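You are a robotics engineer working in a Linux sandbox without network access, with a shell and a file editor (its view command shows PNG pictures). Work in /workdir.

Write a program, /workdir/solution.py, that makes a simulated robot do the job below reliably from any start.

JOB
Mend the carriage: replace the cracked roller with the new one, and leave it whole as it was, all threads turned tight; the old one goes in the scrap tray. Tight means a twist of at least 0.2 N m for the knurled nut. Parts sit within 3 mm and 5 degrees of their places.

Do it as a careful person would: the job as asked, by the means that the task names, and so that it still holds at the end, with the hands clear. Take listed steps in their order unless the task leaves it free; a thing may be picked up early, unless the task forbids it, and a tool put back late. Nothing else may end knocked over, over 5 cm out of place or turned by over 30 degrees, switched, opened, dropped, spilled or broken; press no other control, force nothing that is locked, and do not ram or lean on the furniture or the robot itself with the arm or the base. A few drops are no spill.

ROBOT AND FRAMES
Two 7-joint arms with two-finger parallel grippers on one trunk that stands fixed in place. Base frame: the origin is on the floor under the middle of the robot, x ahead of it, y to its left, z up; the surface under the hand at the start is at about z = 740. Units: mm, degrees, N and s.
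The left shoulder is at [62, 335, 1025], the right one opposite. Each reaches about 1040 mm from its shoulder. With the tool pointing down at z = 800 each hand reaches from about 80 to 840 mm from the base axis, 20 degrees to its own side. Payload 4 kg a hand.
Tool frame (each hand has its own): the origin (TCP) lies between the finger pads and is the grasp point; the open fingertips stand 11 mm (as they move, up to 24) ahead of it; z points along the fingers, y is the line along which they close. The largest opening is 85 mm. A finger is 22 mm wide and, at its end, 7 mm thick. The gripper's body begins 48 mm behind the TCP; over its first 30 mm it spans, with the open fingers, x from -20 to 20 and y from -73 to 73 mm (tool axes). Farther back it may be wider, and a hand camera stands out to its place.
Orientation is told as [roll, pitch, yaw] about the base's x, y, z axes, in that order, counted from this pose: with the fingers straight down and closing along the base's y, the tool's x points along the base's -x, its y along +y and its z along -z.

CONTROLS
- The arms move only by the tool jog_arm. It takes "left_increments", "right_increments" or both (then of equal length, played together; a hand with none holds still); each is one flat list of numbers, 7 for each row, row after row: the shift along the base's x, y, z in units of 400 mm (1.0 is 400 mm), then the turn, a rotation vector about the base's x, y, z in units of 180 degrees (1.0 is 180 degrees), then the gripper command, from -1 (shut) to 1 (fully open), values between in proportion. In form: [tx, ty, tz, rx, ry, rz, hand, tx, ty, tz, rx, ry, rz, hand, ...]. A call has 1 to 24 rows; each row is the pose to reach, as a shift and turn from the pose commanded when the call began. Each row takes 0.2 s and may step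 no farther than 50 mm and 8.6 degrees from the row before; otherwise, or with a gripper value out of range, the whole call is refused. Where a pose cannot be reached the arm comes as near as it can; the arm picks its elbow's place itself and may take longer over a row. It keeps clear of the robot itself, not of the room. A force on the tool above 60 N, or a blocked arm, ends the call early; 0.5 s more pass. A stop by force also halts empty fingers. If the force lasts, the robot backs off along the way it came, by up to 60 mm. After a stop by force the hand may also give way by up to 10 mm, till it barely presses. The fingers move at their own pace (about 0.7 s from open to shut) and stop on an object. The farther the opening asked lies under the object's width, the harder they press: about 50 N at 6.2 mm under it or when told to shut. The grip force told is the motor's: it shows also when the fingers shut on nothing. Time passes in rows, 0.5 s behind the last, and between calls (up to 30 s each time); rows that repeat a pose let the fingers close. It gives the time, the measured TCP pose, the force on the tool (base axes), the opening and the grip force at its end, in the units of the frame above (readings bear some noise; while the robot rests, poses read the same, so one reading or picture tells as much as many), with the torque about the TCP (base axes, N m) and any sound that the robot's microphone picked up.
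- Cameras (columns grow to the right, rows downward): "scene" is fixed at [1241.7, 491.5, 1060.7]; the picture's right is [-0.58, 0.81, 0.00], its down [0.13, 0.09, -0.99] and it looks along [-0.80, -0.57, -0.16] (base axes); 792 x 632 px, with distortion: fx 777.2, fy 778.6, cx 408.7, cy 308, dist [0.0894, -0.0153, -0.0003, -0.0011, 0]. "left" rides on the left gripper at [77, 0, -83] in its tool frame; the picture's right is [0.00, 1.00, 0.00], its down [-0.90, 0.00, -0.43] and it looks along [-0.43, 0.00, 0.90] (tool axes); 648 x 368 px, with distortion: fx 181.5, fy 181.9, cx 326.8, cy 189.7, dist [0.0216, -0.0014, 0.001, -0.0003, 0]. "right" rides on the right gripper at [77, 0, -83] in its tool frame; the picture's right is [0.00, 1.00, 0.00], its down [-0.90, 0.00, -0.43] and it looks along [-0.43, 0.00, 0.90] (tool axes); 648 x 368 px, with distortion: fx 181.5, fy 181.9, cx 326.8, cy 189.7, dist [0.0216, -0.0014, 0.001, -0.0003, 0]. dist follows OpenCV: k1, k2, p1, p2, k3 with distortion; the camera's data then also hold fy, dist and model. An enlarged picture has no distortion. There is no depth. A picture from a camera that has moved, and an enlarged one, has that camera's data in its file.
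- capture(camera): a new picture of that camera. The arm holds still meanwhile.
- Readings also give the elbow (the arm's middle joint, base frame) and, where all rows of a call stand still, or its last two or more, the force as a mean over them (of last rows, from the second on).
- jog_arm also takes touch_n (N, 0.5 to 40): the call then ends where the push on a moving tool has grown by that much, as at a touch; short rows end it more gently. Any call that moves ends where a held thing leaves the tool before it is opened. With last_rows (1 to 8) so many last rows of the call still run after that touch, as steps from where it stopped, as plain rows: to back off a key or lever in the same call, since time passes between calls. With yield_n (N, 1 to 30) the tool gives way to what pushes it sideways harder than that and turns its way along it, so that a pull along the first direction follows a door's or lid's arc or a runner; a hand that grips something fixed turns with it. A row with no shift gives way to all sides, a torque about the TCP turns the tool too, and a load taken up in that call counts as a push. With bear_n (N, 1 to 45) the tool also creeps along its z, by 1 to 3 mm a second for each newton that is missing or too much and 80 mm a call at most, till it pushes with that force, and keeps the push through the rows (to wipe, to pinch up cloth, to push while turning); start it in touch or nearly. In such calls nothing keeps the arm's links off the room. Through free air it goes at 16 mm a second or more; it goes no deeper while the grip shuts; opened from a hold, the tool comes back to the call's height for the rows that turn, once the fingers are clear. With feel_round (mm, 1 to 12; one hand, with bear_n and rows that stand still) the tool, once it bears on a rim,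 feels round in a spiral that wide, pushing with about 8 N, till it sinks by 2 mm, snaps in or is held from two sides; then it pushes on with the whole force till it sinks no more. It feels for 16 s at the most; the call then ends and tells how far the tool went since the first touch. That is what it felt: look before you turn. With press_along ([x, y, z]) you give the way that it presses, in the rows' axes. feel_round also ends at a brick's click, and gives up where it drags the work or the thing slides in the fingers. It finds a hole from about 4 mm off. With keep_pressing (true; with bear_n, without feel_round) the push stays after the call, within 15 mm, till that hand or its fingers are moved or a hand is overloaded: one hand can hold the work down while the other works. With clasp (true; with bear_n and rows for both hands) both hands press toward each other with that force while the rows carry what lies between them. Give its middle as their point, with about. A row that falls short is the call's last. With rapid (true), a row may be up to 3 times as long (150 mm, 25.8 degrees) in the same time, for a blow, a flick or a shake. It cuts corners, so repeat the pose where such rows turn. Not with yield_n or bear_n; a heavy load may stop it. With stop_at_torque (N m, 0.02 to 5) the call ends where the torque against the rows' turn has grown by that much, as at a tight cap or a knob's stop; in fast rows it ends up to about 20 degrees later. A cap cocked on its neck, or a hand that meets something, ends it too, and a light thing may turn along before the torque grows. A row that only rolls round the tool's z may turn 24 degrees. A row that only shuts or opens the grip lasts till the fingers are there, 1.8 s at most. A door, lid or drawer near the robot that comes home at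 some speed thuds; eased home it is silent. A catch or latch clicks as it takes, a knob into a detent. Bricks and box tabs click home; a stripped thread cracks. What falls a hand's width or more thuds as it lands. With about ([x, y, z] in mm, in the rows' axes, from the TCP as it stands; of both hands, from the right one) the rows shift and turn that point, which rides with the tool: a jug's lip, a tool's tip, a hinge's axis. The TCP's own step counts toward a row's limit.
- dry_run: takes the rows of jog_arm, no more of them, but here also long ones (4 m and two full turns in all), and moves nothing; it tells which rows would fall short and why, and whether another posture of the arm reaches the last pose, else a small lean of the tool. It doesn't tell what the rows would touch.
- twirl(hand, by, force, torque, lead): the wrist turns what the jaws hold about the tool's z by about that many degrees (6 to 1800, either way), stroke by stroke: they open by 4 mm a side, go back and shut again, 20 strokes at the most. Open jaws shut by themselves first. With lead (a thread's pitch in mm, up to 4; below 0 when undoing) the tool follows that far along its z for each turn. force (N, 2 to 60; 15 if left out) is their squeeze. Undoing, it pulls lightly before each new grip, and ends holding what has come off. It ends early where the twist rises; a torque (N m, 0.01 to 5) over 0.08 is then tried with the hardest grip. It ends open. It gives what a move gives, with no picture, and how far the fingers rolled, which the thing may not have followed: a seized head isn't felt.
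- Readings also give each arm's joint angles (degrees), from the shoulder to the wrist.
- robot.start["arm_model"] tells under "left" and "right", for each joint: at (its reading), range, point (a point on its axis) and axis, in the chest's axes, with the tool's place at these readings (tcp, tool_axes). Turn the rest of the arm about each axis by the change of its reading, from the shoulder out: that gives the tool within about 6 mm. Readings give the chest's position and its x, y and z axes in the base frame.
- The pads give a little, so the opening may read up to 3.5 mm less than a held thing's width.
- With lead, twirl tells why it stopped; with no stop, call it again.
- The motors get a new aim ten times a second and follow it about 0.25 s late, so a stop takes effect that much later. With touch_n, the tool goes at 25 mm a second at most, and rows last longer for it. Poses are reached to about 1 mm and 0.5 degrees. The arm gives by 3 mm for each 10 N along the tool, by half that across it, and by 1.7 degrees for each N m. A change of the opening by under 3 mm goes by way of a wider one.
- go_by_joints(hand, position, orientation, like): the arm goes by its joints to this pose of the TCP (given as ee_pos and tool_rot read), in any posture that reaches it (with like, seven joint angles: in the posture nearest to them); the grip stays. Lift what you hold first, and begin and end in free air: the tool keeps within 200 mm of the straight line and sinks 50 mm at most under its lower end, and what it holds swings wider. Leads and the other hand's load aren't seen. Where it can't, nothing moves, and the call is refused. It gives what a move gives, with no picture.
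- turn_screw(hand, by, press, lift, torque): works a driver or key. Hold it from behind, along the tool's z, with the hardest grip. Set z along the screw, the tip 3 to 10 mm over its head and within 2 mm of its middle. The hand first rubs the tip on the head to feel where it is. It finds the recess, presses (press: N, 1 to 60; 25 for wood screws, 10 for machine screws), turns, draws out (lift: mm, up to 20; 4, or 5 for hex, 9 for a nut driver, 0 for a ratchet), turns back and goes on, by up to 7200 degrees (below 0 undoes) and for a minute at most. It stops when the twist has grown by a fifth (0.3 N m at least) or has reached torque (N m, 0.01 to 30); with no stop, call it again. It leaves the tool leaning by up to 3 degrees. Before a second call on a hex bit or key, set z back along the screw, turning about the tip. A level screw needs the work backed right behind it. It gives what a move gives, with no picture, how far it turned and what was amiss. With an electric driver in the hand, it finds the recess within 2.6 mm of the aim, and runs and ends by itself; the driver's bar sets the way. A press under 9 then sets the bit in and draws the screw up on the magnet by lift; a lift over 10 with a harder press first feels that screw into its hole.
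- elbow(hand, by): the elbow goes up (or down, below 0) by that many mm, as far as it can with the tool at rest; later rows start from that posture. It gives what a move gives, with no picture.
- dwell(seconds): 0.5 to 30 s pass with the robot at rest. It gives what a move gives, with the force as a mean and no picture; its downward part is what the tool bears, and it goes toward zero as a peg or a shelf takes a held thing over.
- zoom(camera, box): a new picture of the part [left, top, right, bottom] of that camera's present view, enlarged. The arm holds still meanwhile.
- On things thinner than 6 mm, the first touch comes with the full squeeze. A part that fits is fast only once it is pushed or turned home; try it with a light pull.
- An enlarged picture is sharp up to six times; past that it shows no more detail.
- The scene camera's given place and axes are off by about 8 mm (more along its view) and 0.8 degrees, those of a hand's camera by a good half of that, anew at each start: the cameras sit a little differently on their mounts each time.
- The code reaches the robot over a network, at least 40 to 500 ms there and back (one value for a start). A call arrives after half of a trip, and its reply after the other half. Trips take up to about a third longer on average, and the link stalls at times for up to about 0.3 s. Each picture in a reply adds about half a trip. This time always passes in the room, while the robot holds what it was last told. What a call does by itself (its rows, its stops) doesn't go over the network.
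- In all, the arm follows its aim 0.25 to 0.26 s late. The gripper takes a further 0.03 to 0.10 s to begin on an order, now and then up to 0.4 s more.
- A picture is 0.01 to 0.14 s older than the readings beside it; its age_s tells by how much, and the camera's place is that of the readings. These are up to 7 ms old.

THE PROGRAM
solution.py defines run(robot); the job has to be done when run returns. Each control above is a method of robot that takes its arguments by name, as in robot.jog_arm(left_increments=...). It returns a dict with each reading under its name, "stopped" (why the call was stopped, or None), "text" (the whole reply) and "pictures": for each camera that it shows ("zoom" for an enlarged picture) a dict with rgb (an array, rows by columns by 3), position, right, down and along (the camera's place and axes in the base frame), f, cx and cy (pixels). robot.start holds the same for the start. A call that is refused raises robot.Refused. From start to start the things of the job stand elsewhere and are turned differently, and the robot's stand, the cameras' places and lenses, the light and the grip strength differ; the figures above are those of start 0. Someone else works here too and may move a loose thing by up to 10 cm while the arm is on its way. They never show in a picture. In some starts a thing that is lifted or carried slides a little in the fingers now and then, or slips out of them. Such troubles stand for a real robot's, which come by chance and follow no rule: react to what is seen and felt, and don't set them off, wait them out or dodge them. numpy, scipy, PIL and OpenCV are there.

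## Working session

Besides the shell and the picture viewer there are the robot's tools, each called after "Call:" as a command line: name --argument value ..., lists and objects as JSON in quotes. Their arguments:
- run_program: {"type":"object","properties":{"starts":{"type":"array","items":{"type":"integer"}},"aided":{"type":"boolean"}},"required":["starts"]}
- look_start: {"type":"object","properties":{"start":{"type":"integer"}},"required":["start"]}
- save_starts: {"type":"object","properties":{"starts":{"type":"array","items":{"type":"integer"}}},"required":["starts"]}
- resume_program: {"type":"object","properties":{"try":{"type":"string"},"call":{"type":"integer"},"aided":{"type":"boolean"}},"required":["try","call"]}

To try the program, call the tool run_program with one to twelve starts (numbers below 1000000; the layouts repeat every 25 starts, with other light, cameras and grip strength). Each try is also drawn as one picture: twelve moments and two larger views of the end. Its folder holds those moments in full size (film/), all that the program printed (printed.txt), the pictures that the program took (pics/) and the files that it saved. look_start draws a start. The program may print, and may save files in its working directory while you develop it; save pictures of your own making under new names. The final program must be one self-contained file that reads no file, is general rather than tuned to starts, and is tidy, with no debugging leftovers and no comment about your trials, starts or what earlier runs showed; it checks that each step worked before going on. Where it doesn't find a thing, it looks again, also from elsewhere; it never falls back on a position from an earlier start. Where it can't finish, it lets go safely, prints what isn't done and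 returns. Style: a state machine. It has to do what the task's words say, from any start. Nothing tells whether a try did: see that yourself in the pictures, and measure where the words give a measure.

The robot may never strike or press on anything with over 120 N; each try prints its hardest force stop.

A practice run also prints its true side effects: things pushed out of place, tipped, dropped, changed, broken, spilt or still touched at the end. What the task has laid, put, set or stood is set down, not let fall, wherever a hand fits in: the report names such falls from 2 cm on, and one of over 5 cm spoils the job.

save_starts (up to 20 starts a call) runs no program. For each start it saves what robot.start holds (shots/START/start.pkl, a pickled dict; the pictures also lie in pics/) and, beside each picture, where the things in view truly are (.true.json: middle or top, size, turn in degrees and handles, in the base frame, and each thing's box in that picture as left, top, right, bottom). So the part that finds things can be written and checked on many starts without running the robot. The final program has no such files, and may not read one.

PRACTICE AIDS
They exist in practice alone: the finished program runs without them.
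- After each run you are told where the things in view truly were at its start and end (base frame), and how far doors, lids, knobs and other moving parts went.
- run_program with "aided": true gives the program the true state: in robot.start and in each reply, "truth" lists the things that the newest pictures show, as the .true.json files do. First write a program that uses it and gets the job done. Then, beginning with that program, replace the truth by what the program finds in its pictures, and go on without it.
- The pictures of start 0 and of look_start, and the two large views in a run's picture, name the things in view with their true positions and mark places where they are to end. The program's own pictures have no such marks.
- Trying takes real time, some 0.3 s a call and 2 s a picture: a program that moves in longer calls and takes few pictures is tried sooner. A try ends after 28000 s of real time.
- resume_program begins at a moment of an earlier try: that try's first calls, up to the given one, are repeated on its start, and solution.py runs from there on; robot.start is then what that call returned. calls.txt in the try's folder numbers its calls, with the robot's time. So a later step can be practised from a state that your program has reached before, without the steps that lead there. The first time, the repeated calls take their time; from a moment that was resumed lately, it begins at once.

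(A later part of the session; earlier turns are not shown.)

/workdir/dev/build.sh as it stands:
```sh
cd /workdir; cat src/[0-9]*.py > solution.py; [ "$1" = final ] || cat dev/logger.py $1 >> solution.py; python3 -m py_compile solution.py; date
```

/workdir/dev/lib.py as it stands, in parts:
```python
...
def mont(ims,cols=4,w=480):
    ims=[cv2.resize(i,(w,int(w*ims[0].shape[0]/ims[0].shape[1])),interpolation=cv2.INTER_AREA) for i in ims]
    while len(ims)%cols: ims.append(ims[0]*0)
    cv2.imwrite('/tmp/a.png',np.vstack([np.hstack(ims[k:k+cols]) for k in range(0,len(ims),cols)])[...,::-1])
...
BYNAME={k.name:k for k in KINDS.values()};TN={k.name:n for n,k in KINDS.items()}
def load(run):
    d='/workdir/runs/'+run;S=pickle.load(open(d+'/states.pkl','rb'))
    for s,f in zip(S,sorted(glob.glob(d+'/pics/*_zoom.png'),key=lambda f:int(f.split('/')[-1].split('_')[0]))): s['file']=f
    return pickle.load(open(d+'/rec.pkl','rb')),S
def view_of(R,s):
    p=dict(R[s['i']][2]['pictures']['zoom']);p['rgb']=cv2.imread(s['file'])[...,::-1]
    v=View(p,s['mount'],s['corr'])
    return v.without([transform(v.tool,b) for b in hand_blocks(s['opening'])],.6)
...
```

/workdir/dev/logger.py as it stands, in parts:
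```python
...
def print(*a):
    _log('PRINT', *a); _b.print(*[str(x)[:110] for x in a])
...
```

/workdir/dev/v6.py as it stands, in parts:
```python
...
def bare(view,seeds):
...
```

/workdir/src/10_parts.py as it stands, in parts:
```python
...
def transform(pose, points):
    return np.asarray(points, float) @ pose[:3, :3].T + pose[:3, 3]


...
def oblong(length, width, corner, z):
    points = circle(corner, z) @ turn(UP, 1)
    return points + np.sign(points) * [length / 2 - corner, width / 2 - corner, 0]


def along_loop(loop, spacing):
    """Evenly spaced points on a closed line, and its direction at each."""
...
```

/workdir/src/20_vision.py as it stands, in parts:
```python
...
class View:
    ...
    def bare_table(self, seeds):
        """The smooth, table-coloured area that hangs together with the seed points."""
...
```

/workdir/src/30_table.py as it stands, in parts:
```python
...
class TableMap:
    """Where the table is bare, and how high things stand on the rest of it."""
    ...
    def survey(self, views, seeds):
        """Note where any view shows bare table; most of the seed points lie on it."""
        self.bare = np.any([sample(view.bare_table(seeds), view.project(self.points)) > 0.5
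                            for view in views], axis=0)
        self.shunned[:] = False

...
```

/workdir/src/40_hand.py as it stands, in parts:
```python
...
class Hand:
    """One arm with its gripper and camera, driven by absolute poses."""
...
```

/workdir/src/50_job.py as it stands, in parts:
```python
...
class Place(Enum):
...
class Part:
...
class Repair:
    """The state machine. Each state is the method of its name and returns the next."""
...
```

```bash
cd /workdir && cat dev/logger.py dev/lib.py dev/x_drop.py dev/ed.py dev/show.sh
```

```text
# ---- development logger
import sys as _sys, builtins as _b, pickle as _pk, traceback as _tb
_LOG = open('log.txt', 'w'); _REC = []; _JOB = []; _TRUTH = [[]]; _NP = [0]; _ST = []; _TAG = [None]; _CLS = [Repair]
np.set_printoptions(suppress=True, linewidth=200, precision=1)
_NAME = {'cover': 'carriage cover', 'new roller': 'roller'}
def _log(*a): _b.print(*a, file=_LOG, flush=True)
def print(*a):
    _log('PRINT', *a); _b.print(*[str(x)[:110] for x in a])
def _near(kind, p):
    c = [t for t in _TRUTH[0] if t['name'] == _NAME.get(kind.name, kind.name)]
    return min(c, key=lambda t: np.linalg.norm(t.get('centre', t.get('top')) - p)) if c else None
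class _Proxy:
    def __init__(s, r): s.r = r; s.start = r.start; s.Refused = r.Refused; s.keep('start', {}, r.start)
    def keep(s, name, k, r):
        q = dict(r); q['pictures'] = {c: {a: b for a, b in p.items() if a != 'rgb'} for c, p in r.get('pictures', {}).items()}
        _REC.append((name, k, q)); _TRUTH[0] = r.get('truth', _TRUTH[0])
    def __getattr__(s, name):
        def call(**k):
            r = getattr(s.r, name)(**k); s.keep(name, k, r); n = len(_REC) - 1
            o = {a: b for a, b in k.items() if 'increments' not in a}
            if 'right_ee_pos' in r:
                x = [l[:130] for l in r['text'].split('\n') if not l.startswith(('left', 'right_', 'chest', 'clock', 'right joints'))]
                h = ''; j = _JOB[0] if _JOB else None
                if j and j.held is not None and j.plan:
                    T = make_pose(r['right_ee_pos'], Rotation.from_euler('xyz', r['right_tool_rot'], degrees=True).as_matrix() @ tool_axes(0))
                    m = transform(T @ j.held, j.part.kind.middle); t = _near(j.part.kind, m)
                    if t: h = f"HELD {(t['centre'] - m) @ T[:3, :3]} tilt {t['tilt']}"
                _log(f'  #{n}', name[:5], o or '', 't', r['clock'], np.array(r['right_ee_pos']), np.array(r['right_tool_rot']), 'F', np.array(r['right_wrist_force']), 'w', r['right_gripper_width'], r['right_grasp_force'], h, x or '')
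            elif name == 'zoom':
                _log(f'  #{n} zoom', _NP[0]); j = _JOB[0]
                _ST.append(dict(i=n, n=_NP[0], held=j.held, kind=j.part.kind.name if j.plan else None, corr=j.hand.correction, mount=j.hand.mount, opening=j.hand.opening,
                                by=_sys._getframe(2).f_code.co_name, stack=[f.name for f in _tb.extract_stack()][-8:], carriage=j.carriage, tag=_TAG[0], part=j.parts.index(j.part) if j.plan else None,
                                parts=[(p.kind.name, p.seat, p.pose, p.place.name) for p in j.parts])); _NP[0] += 1
            else: _log(f'  #{n}', name, r['text'][:200])
            return r
        return call
_fit = fit_pose
def fit_pose(views, kind, guess, span, *a, **k):
    f = _fit(views, kind, guess, span, *a, **k)
    if len(a) < 2: _say('FIT', views, kind, guess, f)
    return f
_any = fit_any_way_up
def fit_any_way_up(views, kind, guess):
    f = _any(views, kind, guess); _say(f'ANY{len(views)}', views, kind, guess, f); return f
def _say(tag, views, kind, guess, f):
    p, q, _ = f; m = transform(p, kind.middle); t = _near(kind, m)
    _log('   ', tag, kind.name, m, 'yaw %.1f lean %.1f' % (bearing(p[:3, 0]), lean(p)), 'moved', m - transform(guess, kind.middle), 'q %.2f col %.2f' % (q, colour_share(views, kind, p)),
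         *(('err', m - t.get('centre', t.get('top')), t['yaw'], t.get('tilt')) if t else ()))
def _wrap(name):
    f = getattr(Repair, name)
    def g(self):
        _log('STATE', name, *((self.part.kind.name, self.part.place.name, self.goal.name) if self.plan else ())); return f(self)
    setattr(Repair, name, g)
for _s in State:
    if _s is not State.END: _wrap(_s.name.lower())
def run(robot):
    try:
        _JOB.append(_CLS[0](_Proxy(robot))); _JOB[0].run()
    except Exception:
        _log(_tb.format_exc()); _b.print(_tb.format_exc()[-600:])
    finally:
        _pk.dump(_REC, open('rec.pkl', 'wb')); _pk.dump(_ST, open('states.pkl', 'wb'))
import glob,pickle,sys,time
for f in sorted(glob.glob('/workdir/src/[0-9]*.py')): exec(compile(open(f).read(),f,'exec'))
KINDS={'knurled nut':NUT,'belt clamp':CLAMP,'carriage cover':COVER,'brass collar':COLLAR,'cracked roller':OLD_ROLLER,'thread cap':CAP,'roller':ROLLER,'scrap tray':TRAY}
def corr(s):
    x=pickle.load(open('/workdir/dev/calib.pkl','rb'))[s];return make_pose(x[:3],turn(x[3:6],1))
def draw(v,kind,pose,txt=''):
    im=(v.rgb*(.6+.4*v.clear[...,None])).astype('u1');im[v.clear==0,2]+=40
    if pose is not None:
        for u in v.project(transform(pose,outline(kind,pose,v)[0])): cv2.circle(im,tuple(np.round(np.clip(u,-999,999)).astype(int)),1,(0,255,0),-1)
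    cv2.putText(im,txt,(3,18),0,.65,(255,0,255),2);return im
def mont(ims,cols=4,w=480):
    ims=[cv2.resize(i,(w,int(w*ims[0].shape[0]/ims[0].shape[1])),interpolation=cv2.INTER_AREA) for i in ims]
    while len(ims)%cols: ims.append(ims[0]*0)
    cv2.imwrite('/tmp/a.png',np.vstack([np.hstack(ims[k:k+cols]) for k in range(0,len(ims),cols)])[...,::-1])
np.set_printoptions(suppress=True,linewidth=200,precision=2)
BYNAME={k.name:k for k in KINDS.values()};TN={k.name:n for n,k in KINDS.items()}
def load(run):
    d='/workdir/runs/'+run;S=pickle.load(open(d+'/states.pkl','rb'))
    for s,f in zip(S,sorted(glob.glob(d+'/pics/*_zoom.png'),key=lambda f:int(f.split('/')[-1].split('_')[0]))): s['file']=f
    return pickle.load(open(d+'/rec.pkl','rb')),S
def view_of(R,s):
    p=dict(R[s['i']][2]['pictures']['zoom']);p['rgb']=cv2.imread(s['file'])[...,::-1]
    v=View(p,s['mount'],s['corr'])
    return v.without([transform(v.tool,b) for b in hand_blocks(s['opening'])],.6)
def truth_of(R,s,kind,p):
    c=[t for t in R[s['i']][2]['truth'] if t['name']==TN[kind.name]]
    return min(c,key=lambda t:np.linalg.norm(t['centre']-p)) if c else None


# ---- experiment: drop every part once, photograph where it lands
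class _Drop(Repair):
    tested = False
    def unscrew(self):
        hand = self.hand
        if not self.tested:
            self.tested = True
            self.regrip_nut(-200); hand.roll(180, 0.6); self.regrip_nut(0)
            hand.roll(-300, -1, stop_at_torque=0.15); self.regrip_nut(-60)
            tw = [-hand.reading("ft_torque")[2]]
            for _ in range(16):
                hand.move(hand.aim @ make_pose(0, turn(UP, 3)), rest=2); tw.append(-hand.reading("ft_torque")[2])
                if tw[-1] > 0.7: break
            _log('TWIST', hand.reading('grasp_force'), [float(t) for t in tw])
        return Repair.unscrew(self)
    def set_down(self, tool, place):
        hand, part = self.hand, self.part
        rng = np.random.default_rng(int(hand.reply['clock'] * 10))
        top = at_height(hand.aim, self.table.z + TRAVEL_HEIGHT); goal = shifted(tool, UP * 36)
        goals = [top, at_height(goal, top[2, 3]), goal]
        rows = [r for a, b in zip((hand.aim, *goals), goals) for r in poses_between(a, b, 40)][:24]
        k = rng.integers(0, max(len(rows) - 7, 2)); rows = rows[:k + 4]
        inc = np.array(hand.increments(hand.steps_to(rows))['right_increments']).reshape(-1, 7)
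        inc[k:, 6] = (part.kind.width + 10) / 42.5 - 1
        hand.reply = hand.robot.jog_arm(right_increments=inc.ravel().tolist()); hand.aim = hand.pose if hand.reply['stopped'] else rows[-1]
        hand.asked_opening = 85.0; hand.move(hand.aim, rest=10)
        part.pose, part.place, self.held = hand.pose @ self.held, Place.UNKNOWN, None
        at = part.pose[:3, 3].copy(); _TAG[0] = ('survey', len(self.plan))
        self.look_round()
        known = [transform(p.pose, p.kind.middle) for p in self.parts if p is not part and p.place is not Place.UNKNOWN and p is not self.tray]
        known += [transform(self.seat(kk, *c), kk.middle) for kk in (COLLAR, NEW_ROLLER) for c in CORNERS if apart(self.seat(kk, *c), self.parts[-1].seat) > 5]
        def mine():
            ts = [t for _, _, r in _REC[-6:][::-1] for t in r.get('truth', []) if t['name'] == _NAME.get(part.kind.name, part.kind.name)]
            return next((t for t in ts if min(np.linalg.norm(t['centre'] - q) for q in known) > 8), None)
        t = mine(); _log('DROP', part.kind.name, 'from', at - self.carriage[:3, 3], 'to', *((t['centre'] - self.carriage[:3, 3], 'tilt', t['tilt']) if t else ('lost',)))
        c = np.array(t['centre']) if t else np.array([0., 500, 748])
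        _TAG[0] = ('close', len(self.plan)); self.table.raise_heights(self.blocks())
        for yaw in (-30, -120, -210, -300) * bool(t):
            st = make_pose(c * [1, 1, 0] + UP * (self.table.z + 175) + tool_axes(yaw)[:, 0] * 60, tool_axes(yaw)); st = hand.leaned_into_reach(st)
            if hand.slack(st) > 0 and self.table.clearance(transform(st, hand_points(85))) > 8 and hand.can_reach(st):
                try:
                    self.travel(st); hand.look(c + np.array(list(product((-1, 1), repeat=3))) * (part.kind.radius + 3), margin=15)
                except Setback: pass
        _TAG[0] = None
        part.pose, part.place = make_pose(c - part.kind.middle), place
        if part.kind is NEW_ROLLER: self.plan = []
        self.hand.move(self.hand.leaned_into_reach(at_height(hand.aim, self.table.z + 200)))
    def scrap(self):
        self.plan[0] = (self.part, Place.TABLE); return State.PARK
    def offer(self):
        return State.PARK
_CLS[0] = _Drop
def sub(p,a,b,n=1):
    p='/workdir/'+p;s=open(p).read();assert s.count(a)>=1,('missing',a[:60]);assert n==0 or s.count(a)==n,('count',s.count(a),a[:60]);open(p,'w').write(s.replace(a,b))
def redef(p,name,new):
    """replace a def (method or function) by name"""
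    import re
    p='/workdir/'+p;L=open(p).read().split('\n')
    i=[k for k,l in enumerate(L) if re.match(r'\s*def '+name+r'\(',l)];assert len(i)==1,(name,i);i=i[0]
    ind=len(L[i])-len(L[i].lstrip());j=i+1
    while j<len(L) and (not L[j].strip() or len(L[j])-len(L[j].lstrip())>ind): j+=1
    while not L[j-1].strip(): j-=1
    if not new.strip(): j+=1 if ind else 2
    L[i:j]=new.strip('\n').split('\n') if new.strip() else [];open(p,'w').write('\n'.join(L))
# show.sh run pattern nlines [occurrence]
f=/workdir/runs/$1/log.txt
n=$(grep -n -- "$2" $f | sed -n "${4:-1}p" | cut -d: -f1); b=${5:-0}
sed -n "$((n-b)),+$3p" $f | grep -v "dry_run every row" | sed "s/stopped in row/st/; s/(right hand): the force on the tool changed by as much as was asked.*li/TOUCH/; s/(right hand): the torque.*/TORQUE/; s/{'camera': 'right', 'box'//; s/jog_a //; s/'press_along': \[0, 0, -1\], //; s/  */ /g; s/\[ /[/g" | cut -c1-${W:-200}
```

```bash
cd /workdir && cat > dev/names.py <<'EOF'
import ast,builtins,glob,re,sys
src=''.join(open(f).read() for f in sorted(glob.glob('/workdir/src/[0-9]*.py')))
g={};code=compile(src,'s','exec');exec(code,g)
import dis,types
def walk(c):
    yield c
    for k in c.co_consts:
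        if isinstance(k,types.CodeType): yield from walk(k)
used=set();attrs=set();stored=set()
for c in walk(code):
    for i in dis.get_instructions(c):
        if i.opname in('LOAD_GLOBAL','LOAD_NAME'):
            used.add(i.argval)
            if i.opname=='LOAD_GLOBAL' and i.argval not in g and not hasattr(builtins,i.argval): print('undefined',i.argval,c.co_name)
        if i.opname in('LOAD_ATTR','LOAD_METHOD'): attrs.add(i.argval)
        if i.opname=='STORE_ATTR': stored.add(i.argval)
print('unused globals',[n for n in g if n not in used and not n.startswith('__')])
import numpy,cv2
own=set(stored)
for v in g.values():
    if isinstance(v,type): own|=set(dir(v))|set(getattr(v,'__annotations__',{}))|set(getattr(v,'__members__',{}))
lib=set(dir(numpy))|set(dir(cv2))|set(dir(numpy.ndarray))|set(dir(numpy.linalg))|set(dir(list))|set(dir(dict))|set(dir(str))|set(dir(numpy.random))
print('unknown attrs',sorted(attrs-own-lib))
t=ast.parse(src)
print('unused methods',[f.name for c in t.body if isinstance(c,ast.ClassDef) for f in c.body if isinstance(f,ast.FunctionDef) and f.name not in attrs and f.name.upper() not in g['State'].__members__ and f.name[0]!='_'], 'unread attrs',stored-attrs)
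print('long lines',[i+1 for i,l in enumerate(src.split('\n')) if len(l)>100])
EOF
python3 dev/names.py; sh dev/build.sh
```

```text
unused globals ['run']
unknown attrs ['Refused', 'dry_run', 'fun', 'integers', 'jog_arm', 'start', 'value', 'x', 'zoom']
unused methods [] unread attrs set()
long lines [424, 443, 596, 781, 1033, 1046, 1087, 1119, 1197, 1201, 1393, 1505]
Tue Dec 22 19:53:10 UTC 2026
```

Call:
run_program --starts '[0,6,7,11]' --aided true

```text
start 0: the program ran to its end; ended at 2192 s after 1190 calls; force stops 0; side effects: none; picture: runs/012_start0/film.png
truly, at the start (base frame, mm): roller middle [822.0, -137.0, 747.0], turned -26.0 degrees; brass collar middle [668.0, -80.0, 789.0], turned -180.0 degrees; roller middle [572.0, -80.0, 775.0], turned -180.0 degrees; brass collar middle [572.0, -80.0, 789.0], turned -180.0 degrees; roller middle [668.0, -134.0, 775.0], turned -180.0 degrees; brass collar middle [668.0, -134.0, 789.0], turned -180.0 degrees; roller middle [572.0, -134.0, 775.0], turned -180.0 degrees; brass collar middle [572.0, -134.0, 789.0], turned -180.0 degrees; carriage cover middle [620.0, -107.0, 804.0], turned -180.0 degrees; belt clamp middle [620.0, -107.0, 817.0], turned -180.0 degrees; knurled nut middle [647.0, -107.0, 830.0], turned -180.0 degrees; thread cap middle [647.0, -107.0, 852.0], turned -180.0 degrees; knurled nut middle [593.0, -107.0, 830.0], turned -180.0 degrees; thread cap middle [593.0, -107.0, 852.0], turned -180.0 degrees; cracked roller middle [668.0, -80.0, 775.0], turned -180.0 degrees; scrap tray top [432.0, 37.0, 744.0], turned -86.0 degrees
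truly, at the end (base frame, mm): roller middle [729.0, -68.0, 747.0], turned -60.0 degrees; brass collar middle [548.0, 52.0, 747.0], turned 180.0 degrees; roller middle [572.0, -80.0, 775.0], turned -180.0 degrees; brass collar middle [572.0, -80.0, 789.0], turned -180.0 degrees; roller middle [668.0, -134.0, 775.0], turned -180.0 degrees; brass collar middle [668.0, -134.0, 789.0], turned -180.0 degrees; roller middle [572.0, -134.0, 775.0], turned -180.0 degrees; brass collar middle [572.0, -134.0, 789.0], turned -180.0 degrees; carriage cover middle [510.0, 173.0, 748.0], turned 180.0 degrees; belt clamp middle [436.0, -78.0, 745.0], turned 180.0 degrees; knurled nut middle [616.0, 50.0, 748.0], turned 60.0 degrees; thread cap middle [546.0, -13.0, 748.0], turned -170.0 degrees; knurled nut middle [474.0, -161.0, 748.0], turned 59.0 degrees; thread cap middle [608.0, -16.0, 748.0], turned 170.0 degrees; cracked roller middle [432.0, 37.0, 751.0], turned 134.0 degrees; scrap tray top [432.0, 37.0, 744.0], turned -86.0 degrees
inventory: a pose was out of reach
inventory: a pose was out of reach
park: stopped in row 15 (right hand): the held thing left the tool; the commanded pose is now the measured one
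inventory: the cover is not in view
inventory: the cover is not in view
inventory: the cover is not in view
inventory: the cover is not in view
inventory: the cover is not in view
inventory: the cover is not in view
inventory: the cover is not in view
inventory: the cover is not in view
inventory: the cover is not in view
inventory: the cover is not in view
inventory: the cover is not in view
Not done: the new roller is not found, to be put in the carriage.
Not done: the brass collar is on the table, to be put in the carriage.
Not done: the cover is not found, to be put in the carriage.
Not done: the belt clamp is on the table, to be put in the carriage.
Not done: the knurled nut is on the table, to be put in the carriage.
Not done: the knurled nut is on the table, to be put in the carriage.
Not done: the thread cap is on the table, to be put in the carriage.
Not done: the thread cap is on the table, to be put in the carriage.

start 6: the program ran to its end; ended at 1238 s after 567 calls; force stops 0; side effects: none; picture: runs/012_start6/film.png
truly, at the start (base frame, mm): roller middle [787.0, -1.0, 747.0], turned -80.0 degrees; brass collar middle [718.0, -130.0, 789.0], turned 180.0 degrees; roller middle [622.0, -130.0, 775.0], turned -180.0 degrees; brass collar middle [622.0, -130.0, 789.0], turned 180.0 degrees; roller middle [718.0, -184.0, 775.0], turned -180.0 degrees; brass collar middle [718.0, -184.0, 789.0], turned 180.0 degrees; roller middle [622.0, -184.0, 775.0], turned -180.0 degrees; brass collar middle [622.0, -184.0, 789.0], turned 180.0 degrees; carriage cover middle [670.0, -157.0, 804.0], turned -180.0 degrees; belt clamp middle [670.0, -157.0, 817.0], turned -180.0 degrees; knurled nut middle [697.0, -157.0, 830.0],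 turned -180.0 degrees; thread cap middle [697.0, -157.0, 852.0], turned -180.0 degrees; knurled nut middle [643.0, -157.0, 830.0], turned 180.0 degrees; thread cap middle [643.0, -157.0, 852.0], turned -180.0 degrees; cracked roller middle [718.0, -130.0, 775.0], turned -180.0 degrees; scrap tray top [376.0, -158.0, 744.0], turned 170.0 degrees
truly, at the end (base frame, mm): roller middle [718.0, -130.0, 775.0], turned -71.0 degrees; brass collar middle [718.0, -130.0, 789.0], turned -10.0 degrees; roller middle [622.0, -130.0, 775.0], turned -180.0 degrees; brass collar middle [622.0, -130.0, 789.0], turned 180.0 degrees; roller middle [718.0, -184.0, 775.0], turned -180.0 degrees; brass collar middle [718.0, -184.0, 789.0], turned 180.0 degrees; roller middle [622.0, -184.0, 775.0], turned -180.0 degrees; brass collar middle [622.0, -184.0, 789.0], turned 180.0 degrees; carriage cover middle [671.0, -157.0, 804.0], turned -180.0 degrees; belt clamp middle [669.0, -157.0, 817.0], turned 180.0 degrees; knurled nut middle [697.0, -157.0, 830.0], turned 41.0 degrees; thread cap middle [697.0, -157.0, 852.0], turned 171.0 degrees; knurled nut middle [643.0, -157.0, 830.0], turned 79.0 degrees; thread cap middle [643.0, -157.0, 852.0], turned -179.0 degrees; cracked roller middle [377.0, -156.0, 751.0], turned -151.0 degrees; scrap tray top [376.0, -158.0, 744.0], turned 170.0 degrees
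grasp: the belt clamp is not where it was
The carriage is mended; the cracked roller is in the scrap tray.

start 7: the program ran to its end; ended at 1017 s after 538 calls; force stops 0; side effects: none; picture: runs/012_start7/film.png
truly, at the start (base frame, mm): roller middle [486.0, 18.0, 747.0], turned 72.0 degrees; brass collar middle [668.0, -130.0, 789.0], turned -180.0 degrees; roller middle [572.0, -130.0, 775.0], turned -180.0 degrees; brass collar middle [572.0, -130.0, 789.0], turned -180.0 degrees; roller middle [668.0, -184.0, 775.0], turned -180.0 degrees; brass collar middle [668.0, -184.0, 789.0], turned -180.0 degrees; roller middle [572.0, -184.0, 775.0], turned -180.0 degrees; brass collar middle [572.0, -184.0, 789.0], turned -180.0 degrees; carriage cover middle [620.0, -157.0, 804.0], turned -180.0 degrees; belt clamp middle [620.0, -157.0, 817.0], turned -180.0 degrees; knurled nut middle [647.0, -157.0, 830.0], turned -180.0 degrees; thread cap middle [647.0, -157.0, 852.0], turned -180.0 degrees; knurled nut middle [593.0, -157.0, 830.0], turned -180.0 degrees; thread cap middle [593.0, -157.0, 852.0], turned -180.0 degrees; cracked roller middle [668.0, -130.0, 775.0], turned -180.0 degrees; scrap tray top [306.0, -176.0, 744.0], turned 145.0 degrees
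truly, at the end (base frame, mm): roller middle [668.0, -129.0, 775.0], turned 61.0 degrees; brass collar middle [668.0, -129.0, 789.0], turned -170.0 degrees; roller middle [572.0, -130.0, 775.0], turned -180.0 degrees; brass collar middle [572.0, -130.0, 789.0], turned -180.0 degrees; roller middle [668.0, -184.0, 775.0], turned -180.0 degrees; brass collar middle [668.0, -184.0, 789.0], turned -180.0 degrees; roller middle [572.0, -184.0, 775.0], turned -180.0 degrees; brass collar middle [572.0, -184.0, 789.0], turned -180.0 degrees; carriage cover middle [620.0, -157.0, 804.0], turned 180.0 degrees; belt clamp middle [620.0, -157.0, 817.0], turned 180.0 degrees; knurled nut middle [647.0, -157.0, 830.0], turned 44.0 degrees; thread cap middle [647.0, -157.0, 852.0], turned 179.0 degrees; knurled nut middle [593.0, -157.0, 830.0], turned 16.0 degrees; thread cap middle [593.0, -157.0, 852.0], turned -9.0 degrees; cracked roller middle [307.0, -175.0, 751.0], turned 176.0 degrees; scrap tray top [306.0, -176.0, 744.0], turned 145.0 degrees
The carriage is mended; the cracked roller is in the scrap tray.

start 11: the program ran to its end; ended at 1121 s after 618 calls; force stops 0; side effects: none; picture: runs/012_start11/film.png
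truly, at the start (base frame, mm): roller middle [845.0, -100.0, 747.0], turned 158.0 degrees; brass collar middle [668.0, -80.0, 789.0], turned -180.0 degrees; roller middle [572.0, -80.0, 775.0], turned -180.0 degrees; brass collar middle [572.0, -80.0, 789.0], turned -180.0 degrees; roller middle [668.0, -134.0, 775.0], turned -180.0 degrees; brass collar middle [668.0, -134.0, 789.0], turned -180.0 degrees; roller middle [572.0, -134.0, 775.0], turned -180.0 degrees; brass collar middle [572.0, -134.0, 789.0], turned -180.0 degrees; carriage cover middle [620.0, -107.0, 804.0], turned -180.0 degrees; belt clamp middle [620.0, -107.0, 817.0], turned -180.0 degrees; knurled nut middle [647.0, -107.0, 830.0], turned -180.0 degrees; thread cap middle [647.0, -107.0, 852.0], turned -180.0 degrees; knurled nut middle [593.0, -107.0, 830.0], turned -180.0 degrees; thread cap middle [593.0, -107.0, 852.0], turned -180.0 degrees; cracked roller middle [668.0, -80.0, 775.0], turned -180.0 degrees; scrap tray top [405.0, -11.0, 744.0], turned -159.0 degrees
truly, at the end (base frame, mm): roller middle [668.0, -80.0, 775.0], turned 170.0 degrees; brass collar middle [668.0, -80.0, 789.0], turned 140.0 degrees; roller middle [572.0, -80.0, 775.0], turned -180.0 degrees; brass collar middle [572.0, -80.0, 789.0], turned -180.0 degrees; roller middle [668.0, -134.0, 775.0], turned -180.0 degrees; brass collar middle [668.0, -134.0, 789.0], turned -180.0 degrees; roller middle [572.0, -134.0, 775.0], turned -180.0 degrees; carriage cover middle [620.0, -106.0, 804.0], turned 180.0 degrees; belt clamp middle [621.0, -107.0, 817.0], turned 180.0 degrees; knurled nut middle [613.0, -59.0, 748.0], turned 163.0 degrees; thread cap middle [544.0, -11.0, 748.0], turned -180.0 degrees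; knurled nut middle [460.0, -106.0, 748.0], turned 61.0 degrees; thread cap middle [586.0, -76.0, 748.0], turned 132.0 degrees; cracked roller middle [405.0, -10.0, 751.0], turned -120.0 degrees; scrap tray top [405.0, -11.0, 744.0], turned -159.0 degrees; scrap tray middle [405.0, -11.0, 755.0], turned -159.0 degrees
offer: stopped in row 12 (right hand): the held thing left the tool; the commanded pose is now the measured on
inventory: the thread cap is not in view
inventory: the thread cap is not in view
inventory: the thread cap is not in view
inventory: the thread cap is not in view
inventory: the thread cap is not in view
inventory: the thread cap is not in view
inventory: the thread cap is not in view
inventory: the thread cap is not in view
inventory: the thread cap is not in view
inventory: the thread cap is not in view
inventory: the thread cap is not in view
inventory: the thread cap is not in view
Not done: the knurled nut is not found, to be put in the carriage.
Not done: the knurled nut is on the table, to be put in the carriage.
Not done: the thread cap is on the table, to be put in the carriage.
Not done: the thread cap is not found, to be put in the carriage.
```

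```bash
cd /workdir; grep -v "^  #" runs/012_start0/log.txt | cut -c1-190 | grep -v "FIT thread cap" | sed -n '1,14p'; echo ...; grep -n "left the tool" runs/012_start0/log.txt | cut -c1-100; W=230 sh dev/show.sh 012_start0 "left the tool" 24 1 14
```

```text
STATE survey
STATE calibrate
STATE inventory thread cap SEAT TABLE
    ANY4 scrap tray [431.3  37.  755. ] yaw 94.0 lean 0.2 moved [-0.7  1.   0. ] q 0.97 col 0.94 err [-0.7 -0.  11. ] -86.0 None
PRINT inventory: a pose was out of reach
STATE recover thread cap SEAT TABLE
STATE choose thread cap SEAT TABLE
STATE search thread cap SEAT TABLE
STATE inventory thread cap SEAT TABLE
PRINT inventory: a pose was out of reach
STATE recover thread cap SEAT TABLE
STATE choose thread cap SEAT TABLE
STATE search thread cap SEAT TABLE
STATE inventory thread cap SEAT TABLE
...
424:  #328 jog_a  t 712.4 [716.8 -64.  825.9] [ -0.3  17.9 141.8] F [ 0.2 -0.2 -0.8] w 27.1 0.2 HELD
425:PRINT park: stopped in row 15 (right hand): the held thing left the tool; the commanded pose is 
 #320 zoom 56
 FIT new roller [821.7 -136.4 746.6] yaw 0.0 lean 0.0 moved [-0.1 0.4 0. ] q 1.00 col 1.00 err [-0.3 0.6 -0.4] -26.0 0
 #321 {'touch_n': 10} t 701.7 [819.6 -135.9 783.9] [-0.1 17.8 179.9] F [-0.3 -0.4 0.5] w 46.0 0.1 
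 #322 {'touch_n': 6} t 703.5 [819.8 -135.7 766.4] [-0.1 17.8 179.9] F [-0.2 -0.7 0.1] w 46.0 0.0 
 #323 t 705.5 [819.8 -135.6 766.8] [-0.2 17.8 179.9] F [-0.5 0.3 0. ] w 33.6 48.3 
 #324 zoom 57
 FIT new roller [821.9 -135.6 746.6] yaw 0.0 lean 0.2 moved [0. 0.2 0. ] q 0.79 col 1.00 err [-0.1 0.4 -0.4] -25.0 0
STATE lift new roller HAND SEAT
 #325 {'touch_n': 25} t 707.6 [819.7 -135.8 781. ] [-0.2 17.8 179.9] F [0. 0.3 -0.5] w 33.6 48.7 HELD [0.4 0.3 -0.1] tilt 0 
STATE choose new roller HAND SEAT
STATE offer new roller HAND SEAT
STATE park new roller HAND SEAT
 #328 t 712.4 [716.8 -64. 825.9] [-0.3 17.9 141.8] F [0.2 -0.2 -0.8] w 27.1 0.2 HELD [-8.4 -4. 59. ] tilt 0 ['st 15 (right hand): the held thing left the tool; the commanded pose is now the measured one']
PRINT park: st 15 (right hand): the held thing left the tool; the commanded pose is now the measured one
STATE recover new roller HAND SEAT
 #329 t 713.8 [716.8 -63.9 826.1] [-0.3 17.9 141.7] F [-0.4 0.2 -0.5] w 27.1 0.0 HELD [-8.4 -3.9 59.2] tilt 0 
 #330 t 715.2 [716.8 -64. 826.1] [-0.3 17.9 141.7] F [-0.1 0.5 -0.7] w 46.0 0.0 
 #331 t 717.6 [717.5 -64.2 871.1] [-0.3 17.9 141.7] F [0.6 -1. -0.6] w 46.0 0.0 
STATE choose new roller UNKNOWN SEAT
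STATE search new roller UNKNOWN SEAT
 #332 t 719.8 [717.4 -63.6 1049.5] [-3.9 19.6 140.4] F [0.4 -0.3 -0.4] w 46.0 0.0 
 #333 t 725.0 [430.6 -30.1 1050.7] [0.2 -0.1 -90.3] F [0.3 0.5 -1. ] w 85.1 0.1 
 #334 zoom 58
```

```bash
cd /workdir && n=$(grep -n "left the tool" runs/012_start0/log.txt | head -1 | cut -d: -f1); sed -n "$n,\$p" runs/012_start0/log.txt | grep -v "^  #" | head -24 | cut -c1-200; echo; W=230 sh dev/show.sh 012_start11 "left the tool" 10 1 6;  n=$(grep -n "left the tool" runs/012_start11/log.txt | head -1 | cut -d: -f1); sed -n "$n,\$p" runs/012_start11/log.txt | grep -v "^  #" | head -24 | cut -c1-200
```

```text
PRINT park: stopped in row 15 (right hand): the held thing left the tool; the commanded pose is now the measured one
STATE recover new roller HAND SEAT
STATE choose new roller UNKNOWN SEAT
STATE search new roller UNKNOWN SEAT
STATE inventory new roller UNKNOWN SEAT
    ANY4 cover [512.2 151.  739.1] yaw 2.1 lean 28.4 moved [-3.8 11.  -8.9] q 0.37 col 1.00 err [  2.2 -22.   -8.9] 180.0 0
    ANY4 cover [485.1 193.  748.6] yaw 90.2 lean 3.9 moved [ 9.1 -7.   0.6] q 0.27 col 1.00 err [-24.9  20.    0.6] 180.0 0
    ANY4 cover [536.8 198.  743.6] yaw 88.2 lean 8.3 moved [-11.2  -2.   -4.4] q 0.28 col 1.00 err [26.8 25.  -4.4] 180.0 0
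    ANY4 cover [470.2  -1.  759.7] yaw 61.9 lean 27.8 moved [-1.8  7.   7.7] q 0.10 col 0.65 err [ -39.8 -174.    11.7] 180.0 0
    ANY4 cover [649.3 -57.4 755.5] yaw 163.2 lean 12.3 moved [5.3 6.6 7.5] q 0.13 col 0.97 err [ 139.3 -230.4    7.5] 180.0 0
PRINT inventory: the cover is not in view
STATE recover new roller UNKNOWN SEAT
STATE choose new roller UNKNOWN SEAT
STATE search new roller UNKNOWN SEAT
STATE inventory new roller UNKNOWN SEAT
    ANY4 cover [512.8 151.2 739.4] yaw 2.2 lean 28.5 moved [-3.2 11.2 -8.6] q 0.36 col 1.00 err [  2.8 -21.8  -8.6] 180.0 0
    ANY4 cover [484.5 196.7 756.8] yaw 90.6 lean 7.6 moved [ 8.5 -3.3  8.8] q 0.28 col 1.00 err [-25.5  23.7   8.8] 180.0 0
    ANY4 cover [477.2   9.1 758.5] yaw 65.3 lean 39.3 moved [-2.8 13.1 10.5] q 0.10 col 0.69 err [ -32.8 -163.9   10.5] 180.0 0
    ANY4 cover [651.1 -55.6 749.8] yaw 165.5 lean 13.3 moved [7.1 8.4 1.8] q 0.14 col 0.96 err [ 141.1 -228.6    1.8] 180.0 0
    ANY4 cover [538.1 198.  743.5] yaw 89.2 lean 6.0 moved [-13.9  -2.   -4.5] q 0.28 col 1.00 err [28.1 25.  -4.5] 180.0 0
PRINT inventory: the cover is not in view
STATE recover new roller UNKNOWN SEAT
STATE choose new roller UNKNOWN SEAT
STATE search new roller UNKNOWN SEAT

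 FIT knurled nut [615.6 51.1 747.6] yaw -10.2 lean 0.2 moved [-0.7 -0.6 -0. ] q 0.96 col 0.96 err [-0.4 0.1 -0.4] 60.0 0
STATE lift knurled nut HAND SEAT
 #371 {'touch_n': 25} t 718.0 [615.6 52.4 782.2] [0. -0.2 -180. ] F [-0.9 -1.2 0.1] w 25.8 43.1 HELD [0.6 0.4 0. ] tilt 0 
STATE choose knurled nut HAND SEAT
STATE offer knurled nut HAND SEAT
 #373 t 721.0 [632.4 -27.5 810.9] [0. 0.1 179.5] F [-0.4 0.4 0.4] w 19.5 0.2 HELD [-18.1 31.7 42.7] tilt 180 ['st 12 (right hand): the held thing left the tool; the commanded pose is now the measured one']
PRINT offer: st 12 (right hand): the held thing left the tool; the commanded pose is now the measured one
STATE recover knurled nut HAND SEAT
 #374 t 722.2 [632.4 -27.5 810.5] [0. 0. 179.5] F [-0.2 0.3 -0.1] w 19.5 0.0 HELD [-18. 31.7 42.3] tilt 180 
 #375 t 723.2 [632.4 -27.5 810.6] [0. 0. 179.5] F [0.4 1. -0.1] w 38.0 0.0 
PRINT offer: stopped in row 12 (right hand): the held thing left the tool; the commanded pose is now the measured one
STATE recover knurled nut HAND SEAT
STATE choose knurled nut UNKNOWN SEAT
STATE search knurled nut UNKNOWN SEAT
STATE inventory knurled nut UNKNOWN SEAT
PRINT inventory: the thread cap is not in view
STATE recover knurled nut UNKNOWN SEAT
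STATE choose knurled nut UNKNOWN SEAT
STATE search knurled nut UNKNOWN SEAT
STATE inventory knurled nut UNKNOWN SEAT
PRINT inventory: the thread cap is not in view
STATE recover knurled nut UNKNOWN SEAT
STATE choose knurled nut UNKNOWN SEAT
STATE search knurled nut UNKNOWN SEAT
STATE inventory knurled nut UNKNOWN SEAT
PRINT inventory: the thread cap is not in view
STATE recover knurled nut UNKNOWN SEAT
STATE choose knurled nut UNKNOWN SEAT
STATE search knurled nut UNKNOWN SEAT
STATE inventory knurled nut UNKNOWN SEAT
PRINT inventory: the thread cap is not in view
STATE recover knurled nut UNKNOWN SEAT
STATE choose knurled nut UNKNOWN SEAT
STATE search knurled nut UNKNOWN SEAT
```

```bash
cd /workdir && cat > dev/moves.py <<'EOF'
# when did each thing move (truth), outside the hand
import pickle,sys,numpy as np
R=pickle.load(open(f'/workdir/runs/{sys.argv[1]}/rec.pkl','rb'));name=sys.argv[2];seen=[]
for i,(n,k,r) in enumerate(R):
    for t in r.get('truth',[]):
        if t['name']==name:
            c=np.array(t.get('centre',t.get('top')))
            if c[2]<760 and all(np.linalg.norm(c-s)>3 for s in seen): seen.append(c);print(i,n,r.get('clock'),c,t.get('tilt'),r.get('right_ee_pos'))
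EOF
python3 dev/moves.py 012_start11 'thread cap'; python3 dev/moves.py 012_start11 'knurled nut'; python3 dev/moves.py 012_start0 'carriage cover'; python3 dev/moves.py 012_start6 'belt clamp';W=250 sh dev/show.sh 012_start0 "was out of reach" 8 1 8
```

```text
57 jog_arm 95.3 [606. -14. 748.] 0 [605.9, -11.8, 768.0]
72 jog_arm 120.7 [544. -11. 748.] 0 [544.4, -10.1, 766.9]
373 jog_arm 721.0 [586. -76. 748.] 0 [632.4, -27.5, 810.9]
130 jog_arm 258.2 [ 460. -106.  748.] 0 [459.9, -106.6, 766.7]
188 jog_arm 399.4 [616.  52. 748.] 1 [616.2, 52.0, 767.1]
373 jog_arm 721.0 [613. -59. 748.] 180 [632.4, -27.5, 810.9]
280 jog_arm 620.4 [510. 173. 748.] 0 [509.6, 172.5, 769.9]
203 jog_arm 473.9 [551.   2. 745.] 0 [550.8, 1.8, 766.3]
341 jog_arm 755.2 [476.   4. 745.] 0 [551.9, 2.3, 811.1]
 #31 t 63.0 [379.2 66.2 914.8] [0.1 -0.1 -30.1] F [-0.1 0.1 0.4] w 85.2 0.1 
 #32 zoom 12
 ANY4 scrap tray [431.3 37. 755. ] yaw 94.0 lean 0.2 moved [-0.7 1. 0. ] q 0.97 col 0.94 err [-0.7 -0. 11. ] -86.0 None
 #34 t 70.6 [767.8 -106. 914.6] [7.4 -6.7 -30.3] F [0. -0.2 -0.8] w 85.2 0.0 
 #35 zoom 13
 #37 t 73.2 [786.2 -101.4 913.9] [10.4 -0.3 -52.6] F [-0.6 1. 0.3] w 85.2 0.1 ['right hand out of reach, approached as far as the arm can: row 5 (row 5: joint 4 at its end (1 is at the shoulder); short by 7.0 m']
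PRINT inventory: a pose was out of reach
```

View /workdir/runs/012_start11/film.png

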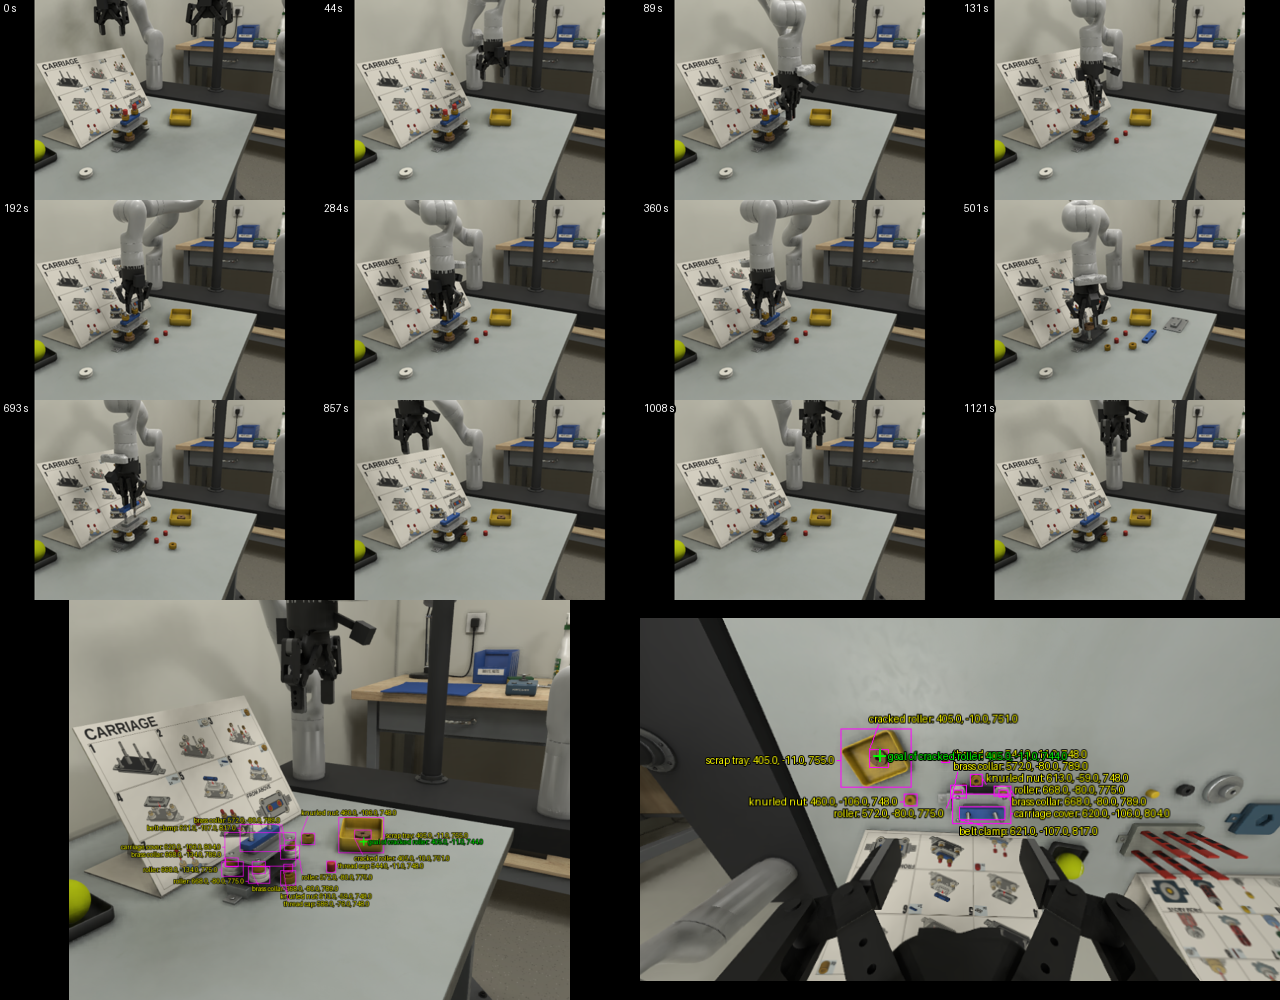

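```bash
cd /workdir && cat > dev/moves2.py <<'EOF'
import pickle,sys,glob,numpy as np
np.set_printoptions(suppress=True,precision=0)
for d in sorted(glob.glob('/workdir/runs/*')):
    if not any(d.split('/')[-1].startswith(p) for p in sys.argv[1:]): continue
    try: R=pickle.load(open(d+'/rec.pkl','rb'))
    except Exception: continue
    prev=None;pe=None
    for i,(n,k,r) in enumerate(R):
        if 'truth' not in r or 'right_ee_pos' not in r: continue
        cur=[(t['name'],np.array(t.get('centre',t.get('top'))),t['yaw'],t.get('tilt')) for t in r['truth']]
        if prev and r['right_grasp_force']<3:
            gone=[p for p in prev if p[1][2]<758 and all(np.linalg.norm((p[1]-c[1])[:2])>8 for c in cur if c[0]==p[0])]
            new=[c for c in cur if c[1][2]<758 and all(np.linalg.norm((p[1]-c[1])[:2])>8 for p in prev if c[0]==p[0])]
            for g in gone:
                for c in new:
                    if c[0]==g[0] and np.linalg.norm(c[1]-g[1])<125: print(d[-11:],i,r['clock'],g[0],g[1],g[2],'->',c[1],c[2],c[3],'d=%.0f'%np.linalg.norm(c[1]-g[1]),'hand',np.array(pe),np.array(r['right_ee_pos']))
        prev=cur;pe=r['right_ee_pos']
EOF
python3 dev/moves2.py 004 005 006 007 008 012; python3 - <<'EOF'
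import pickle
R=pickle.load(open('/workdir/runs/012_start11/rec.pkl','rb'))
print(R[373][2]['text'][-300:]); 
import numpy as np
print((np.array(R[373][1]['right_increments']).reshape(-1,7)[:13,:3]*400+R[371][2]['right_ee_pos']).round())
EOF
```

```text
008_start11 401 780.2 knurled nut [ 459. -106.  748.] 59.0 -> [506. -20. 748.] 81.0 0 d=98 hand [ 648. -106.  895.] [ 461. -106.  812.]
012_start11 373 721.0 thread cap [606. -14. 748.] -180.0 -> [586. -76. 748.] 132.0 0 d=65 hand [616.  52. 782.] [632. -28. 811.]
/012_start6 341 755.2 belt clamp [551.   2. 745.] -180.0 -> [476.   4. 745.] -179.0 0 d=75 hand [ 671. -157.  871.] [552.   2. 811.]
elbow: [412.4, -226.8, 1227.3]
right joints allow a turn about the tool's z of: [160.0, -230.0]
chest position: [0.1, -0.0, 1024.7]
chest axes: [[1.0, 0.0, 0.0], [0.0, 1.0, 0.0], [0.0, 0.0, 1.0]]
stopped in row 12 (right hand): the held thing left the tool; the commanded pose is now the measured one
[[616.  52. 796.]
 [616.  52. 805.]
 [616.  52. 809.]
 [616.  52. 810.]
 [619.  36. 810.]
 [622.  19. 810.]
 [626.   3. 810.]
 [629. -14. 810.]
 [631. -24. 810.]
 [632. -29. 810.]
 [633. -30. 810.]
 [633. -30. 828.]
 [633. -30. 846.]]
```

```bash
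cd /workdir && cat >> dev/lib.py <<'EOF'
def surveys(run):
    """groups of look_round views"""
    R,S=load(run);G=[];last=-9
    for s in S:
        if s['by']=='look_round':
            if s['n']!=last+1 or len(G[-1])==7: G.append([])
            G[-1].append(s);last=s['n']
    return R,S,G
def job_at(R,s,views=()):
    j=Repair.__new__(Repair);j.carriage=s['carriage'];j.table=TableMap(j.carriage[2,3]);j.views=list(views)
    j.parts=[Part(BYNAME[n],seat,pose,Place[pl]) for n,seat,pose,pl in s['parts']];j.tray=j.parts[0];j.old_roller=j.parts[-2];j.held=s['held']
    j.plan=[(j.parts[s['part']],Place.TABLE)];j.setbacks=Counter()
    class Rb:
        start=dict(R[0][2]);Refused=KeyError
        def dry_run(self,**k): return {'text':''}
    rb=Rb();rb.start['pictures']={c:dict(p,rgb=np.zeros((368,648,3),'u1')) for c,p in rb.start['pictures'].items()}
    j.hand=Hand(rb,'right');j.hand.correction=s['corr'];return j
EOF
cat > dev/t1.py <<'EOF'
exec(open('/workdir/dev/lib.py').read())
R,S,G=surveys('012_start0');print([len(g) for g in G])
g=G[3];V=[view_of(R,s) for s in g];j=job_at(R,g[0],V)
seeds=transform(j.carriage, along_loop(oblong(290, 180, 70, 0), 6)[0]);j.table.survey(V,seeds)
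ims=[]
for v in V[:5]:
    b=v.bare_table(seeds);im=v.rgb.copy();im[b>0,1]=np.minimum(im[b>0,1].astype(int)+30,255);ims.append(im)
m=(j.table.bare[::-1]*200).astype('u1');m=np.dstack([m]*3);m=np.hstack([m,np.zeros((550,470,3),'u1')]);ims.append(m)
mont(ims,2,760)
EOF
python3 dev/t1.py
```

```text
[3, 7, 7, 7, 7, 7, 7, 7, 7, 7, 7, 7, 7, 7]
```

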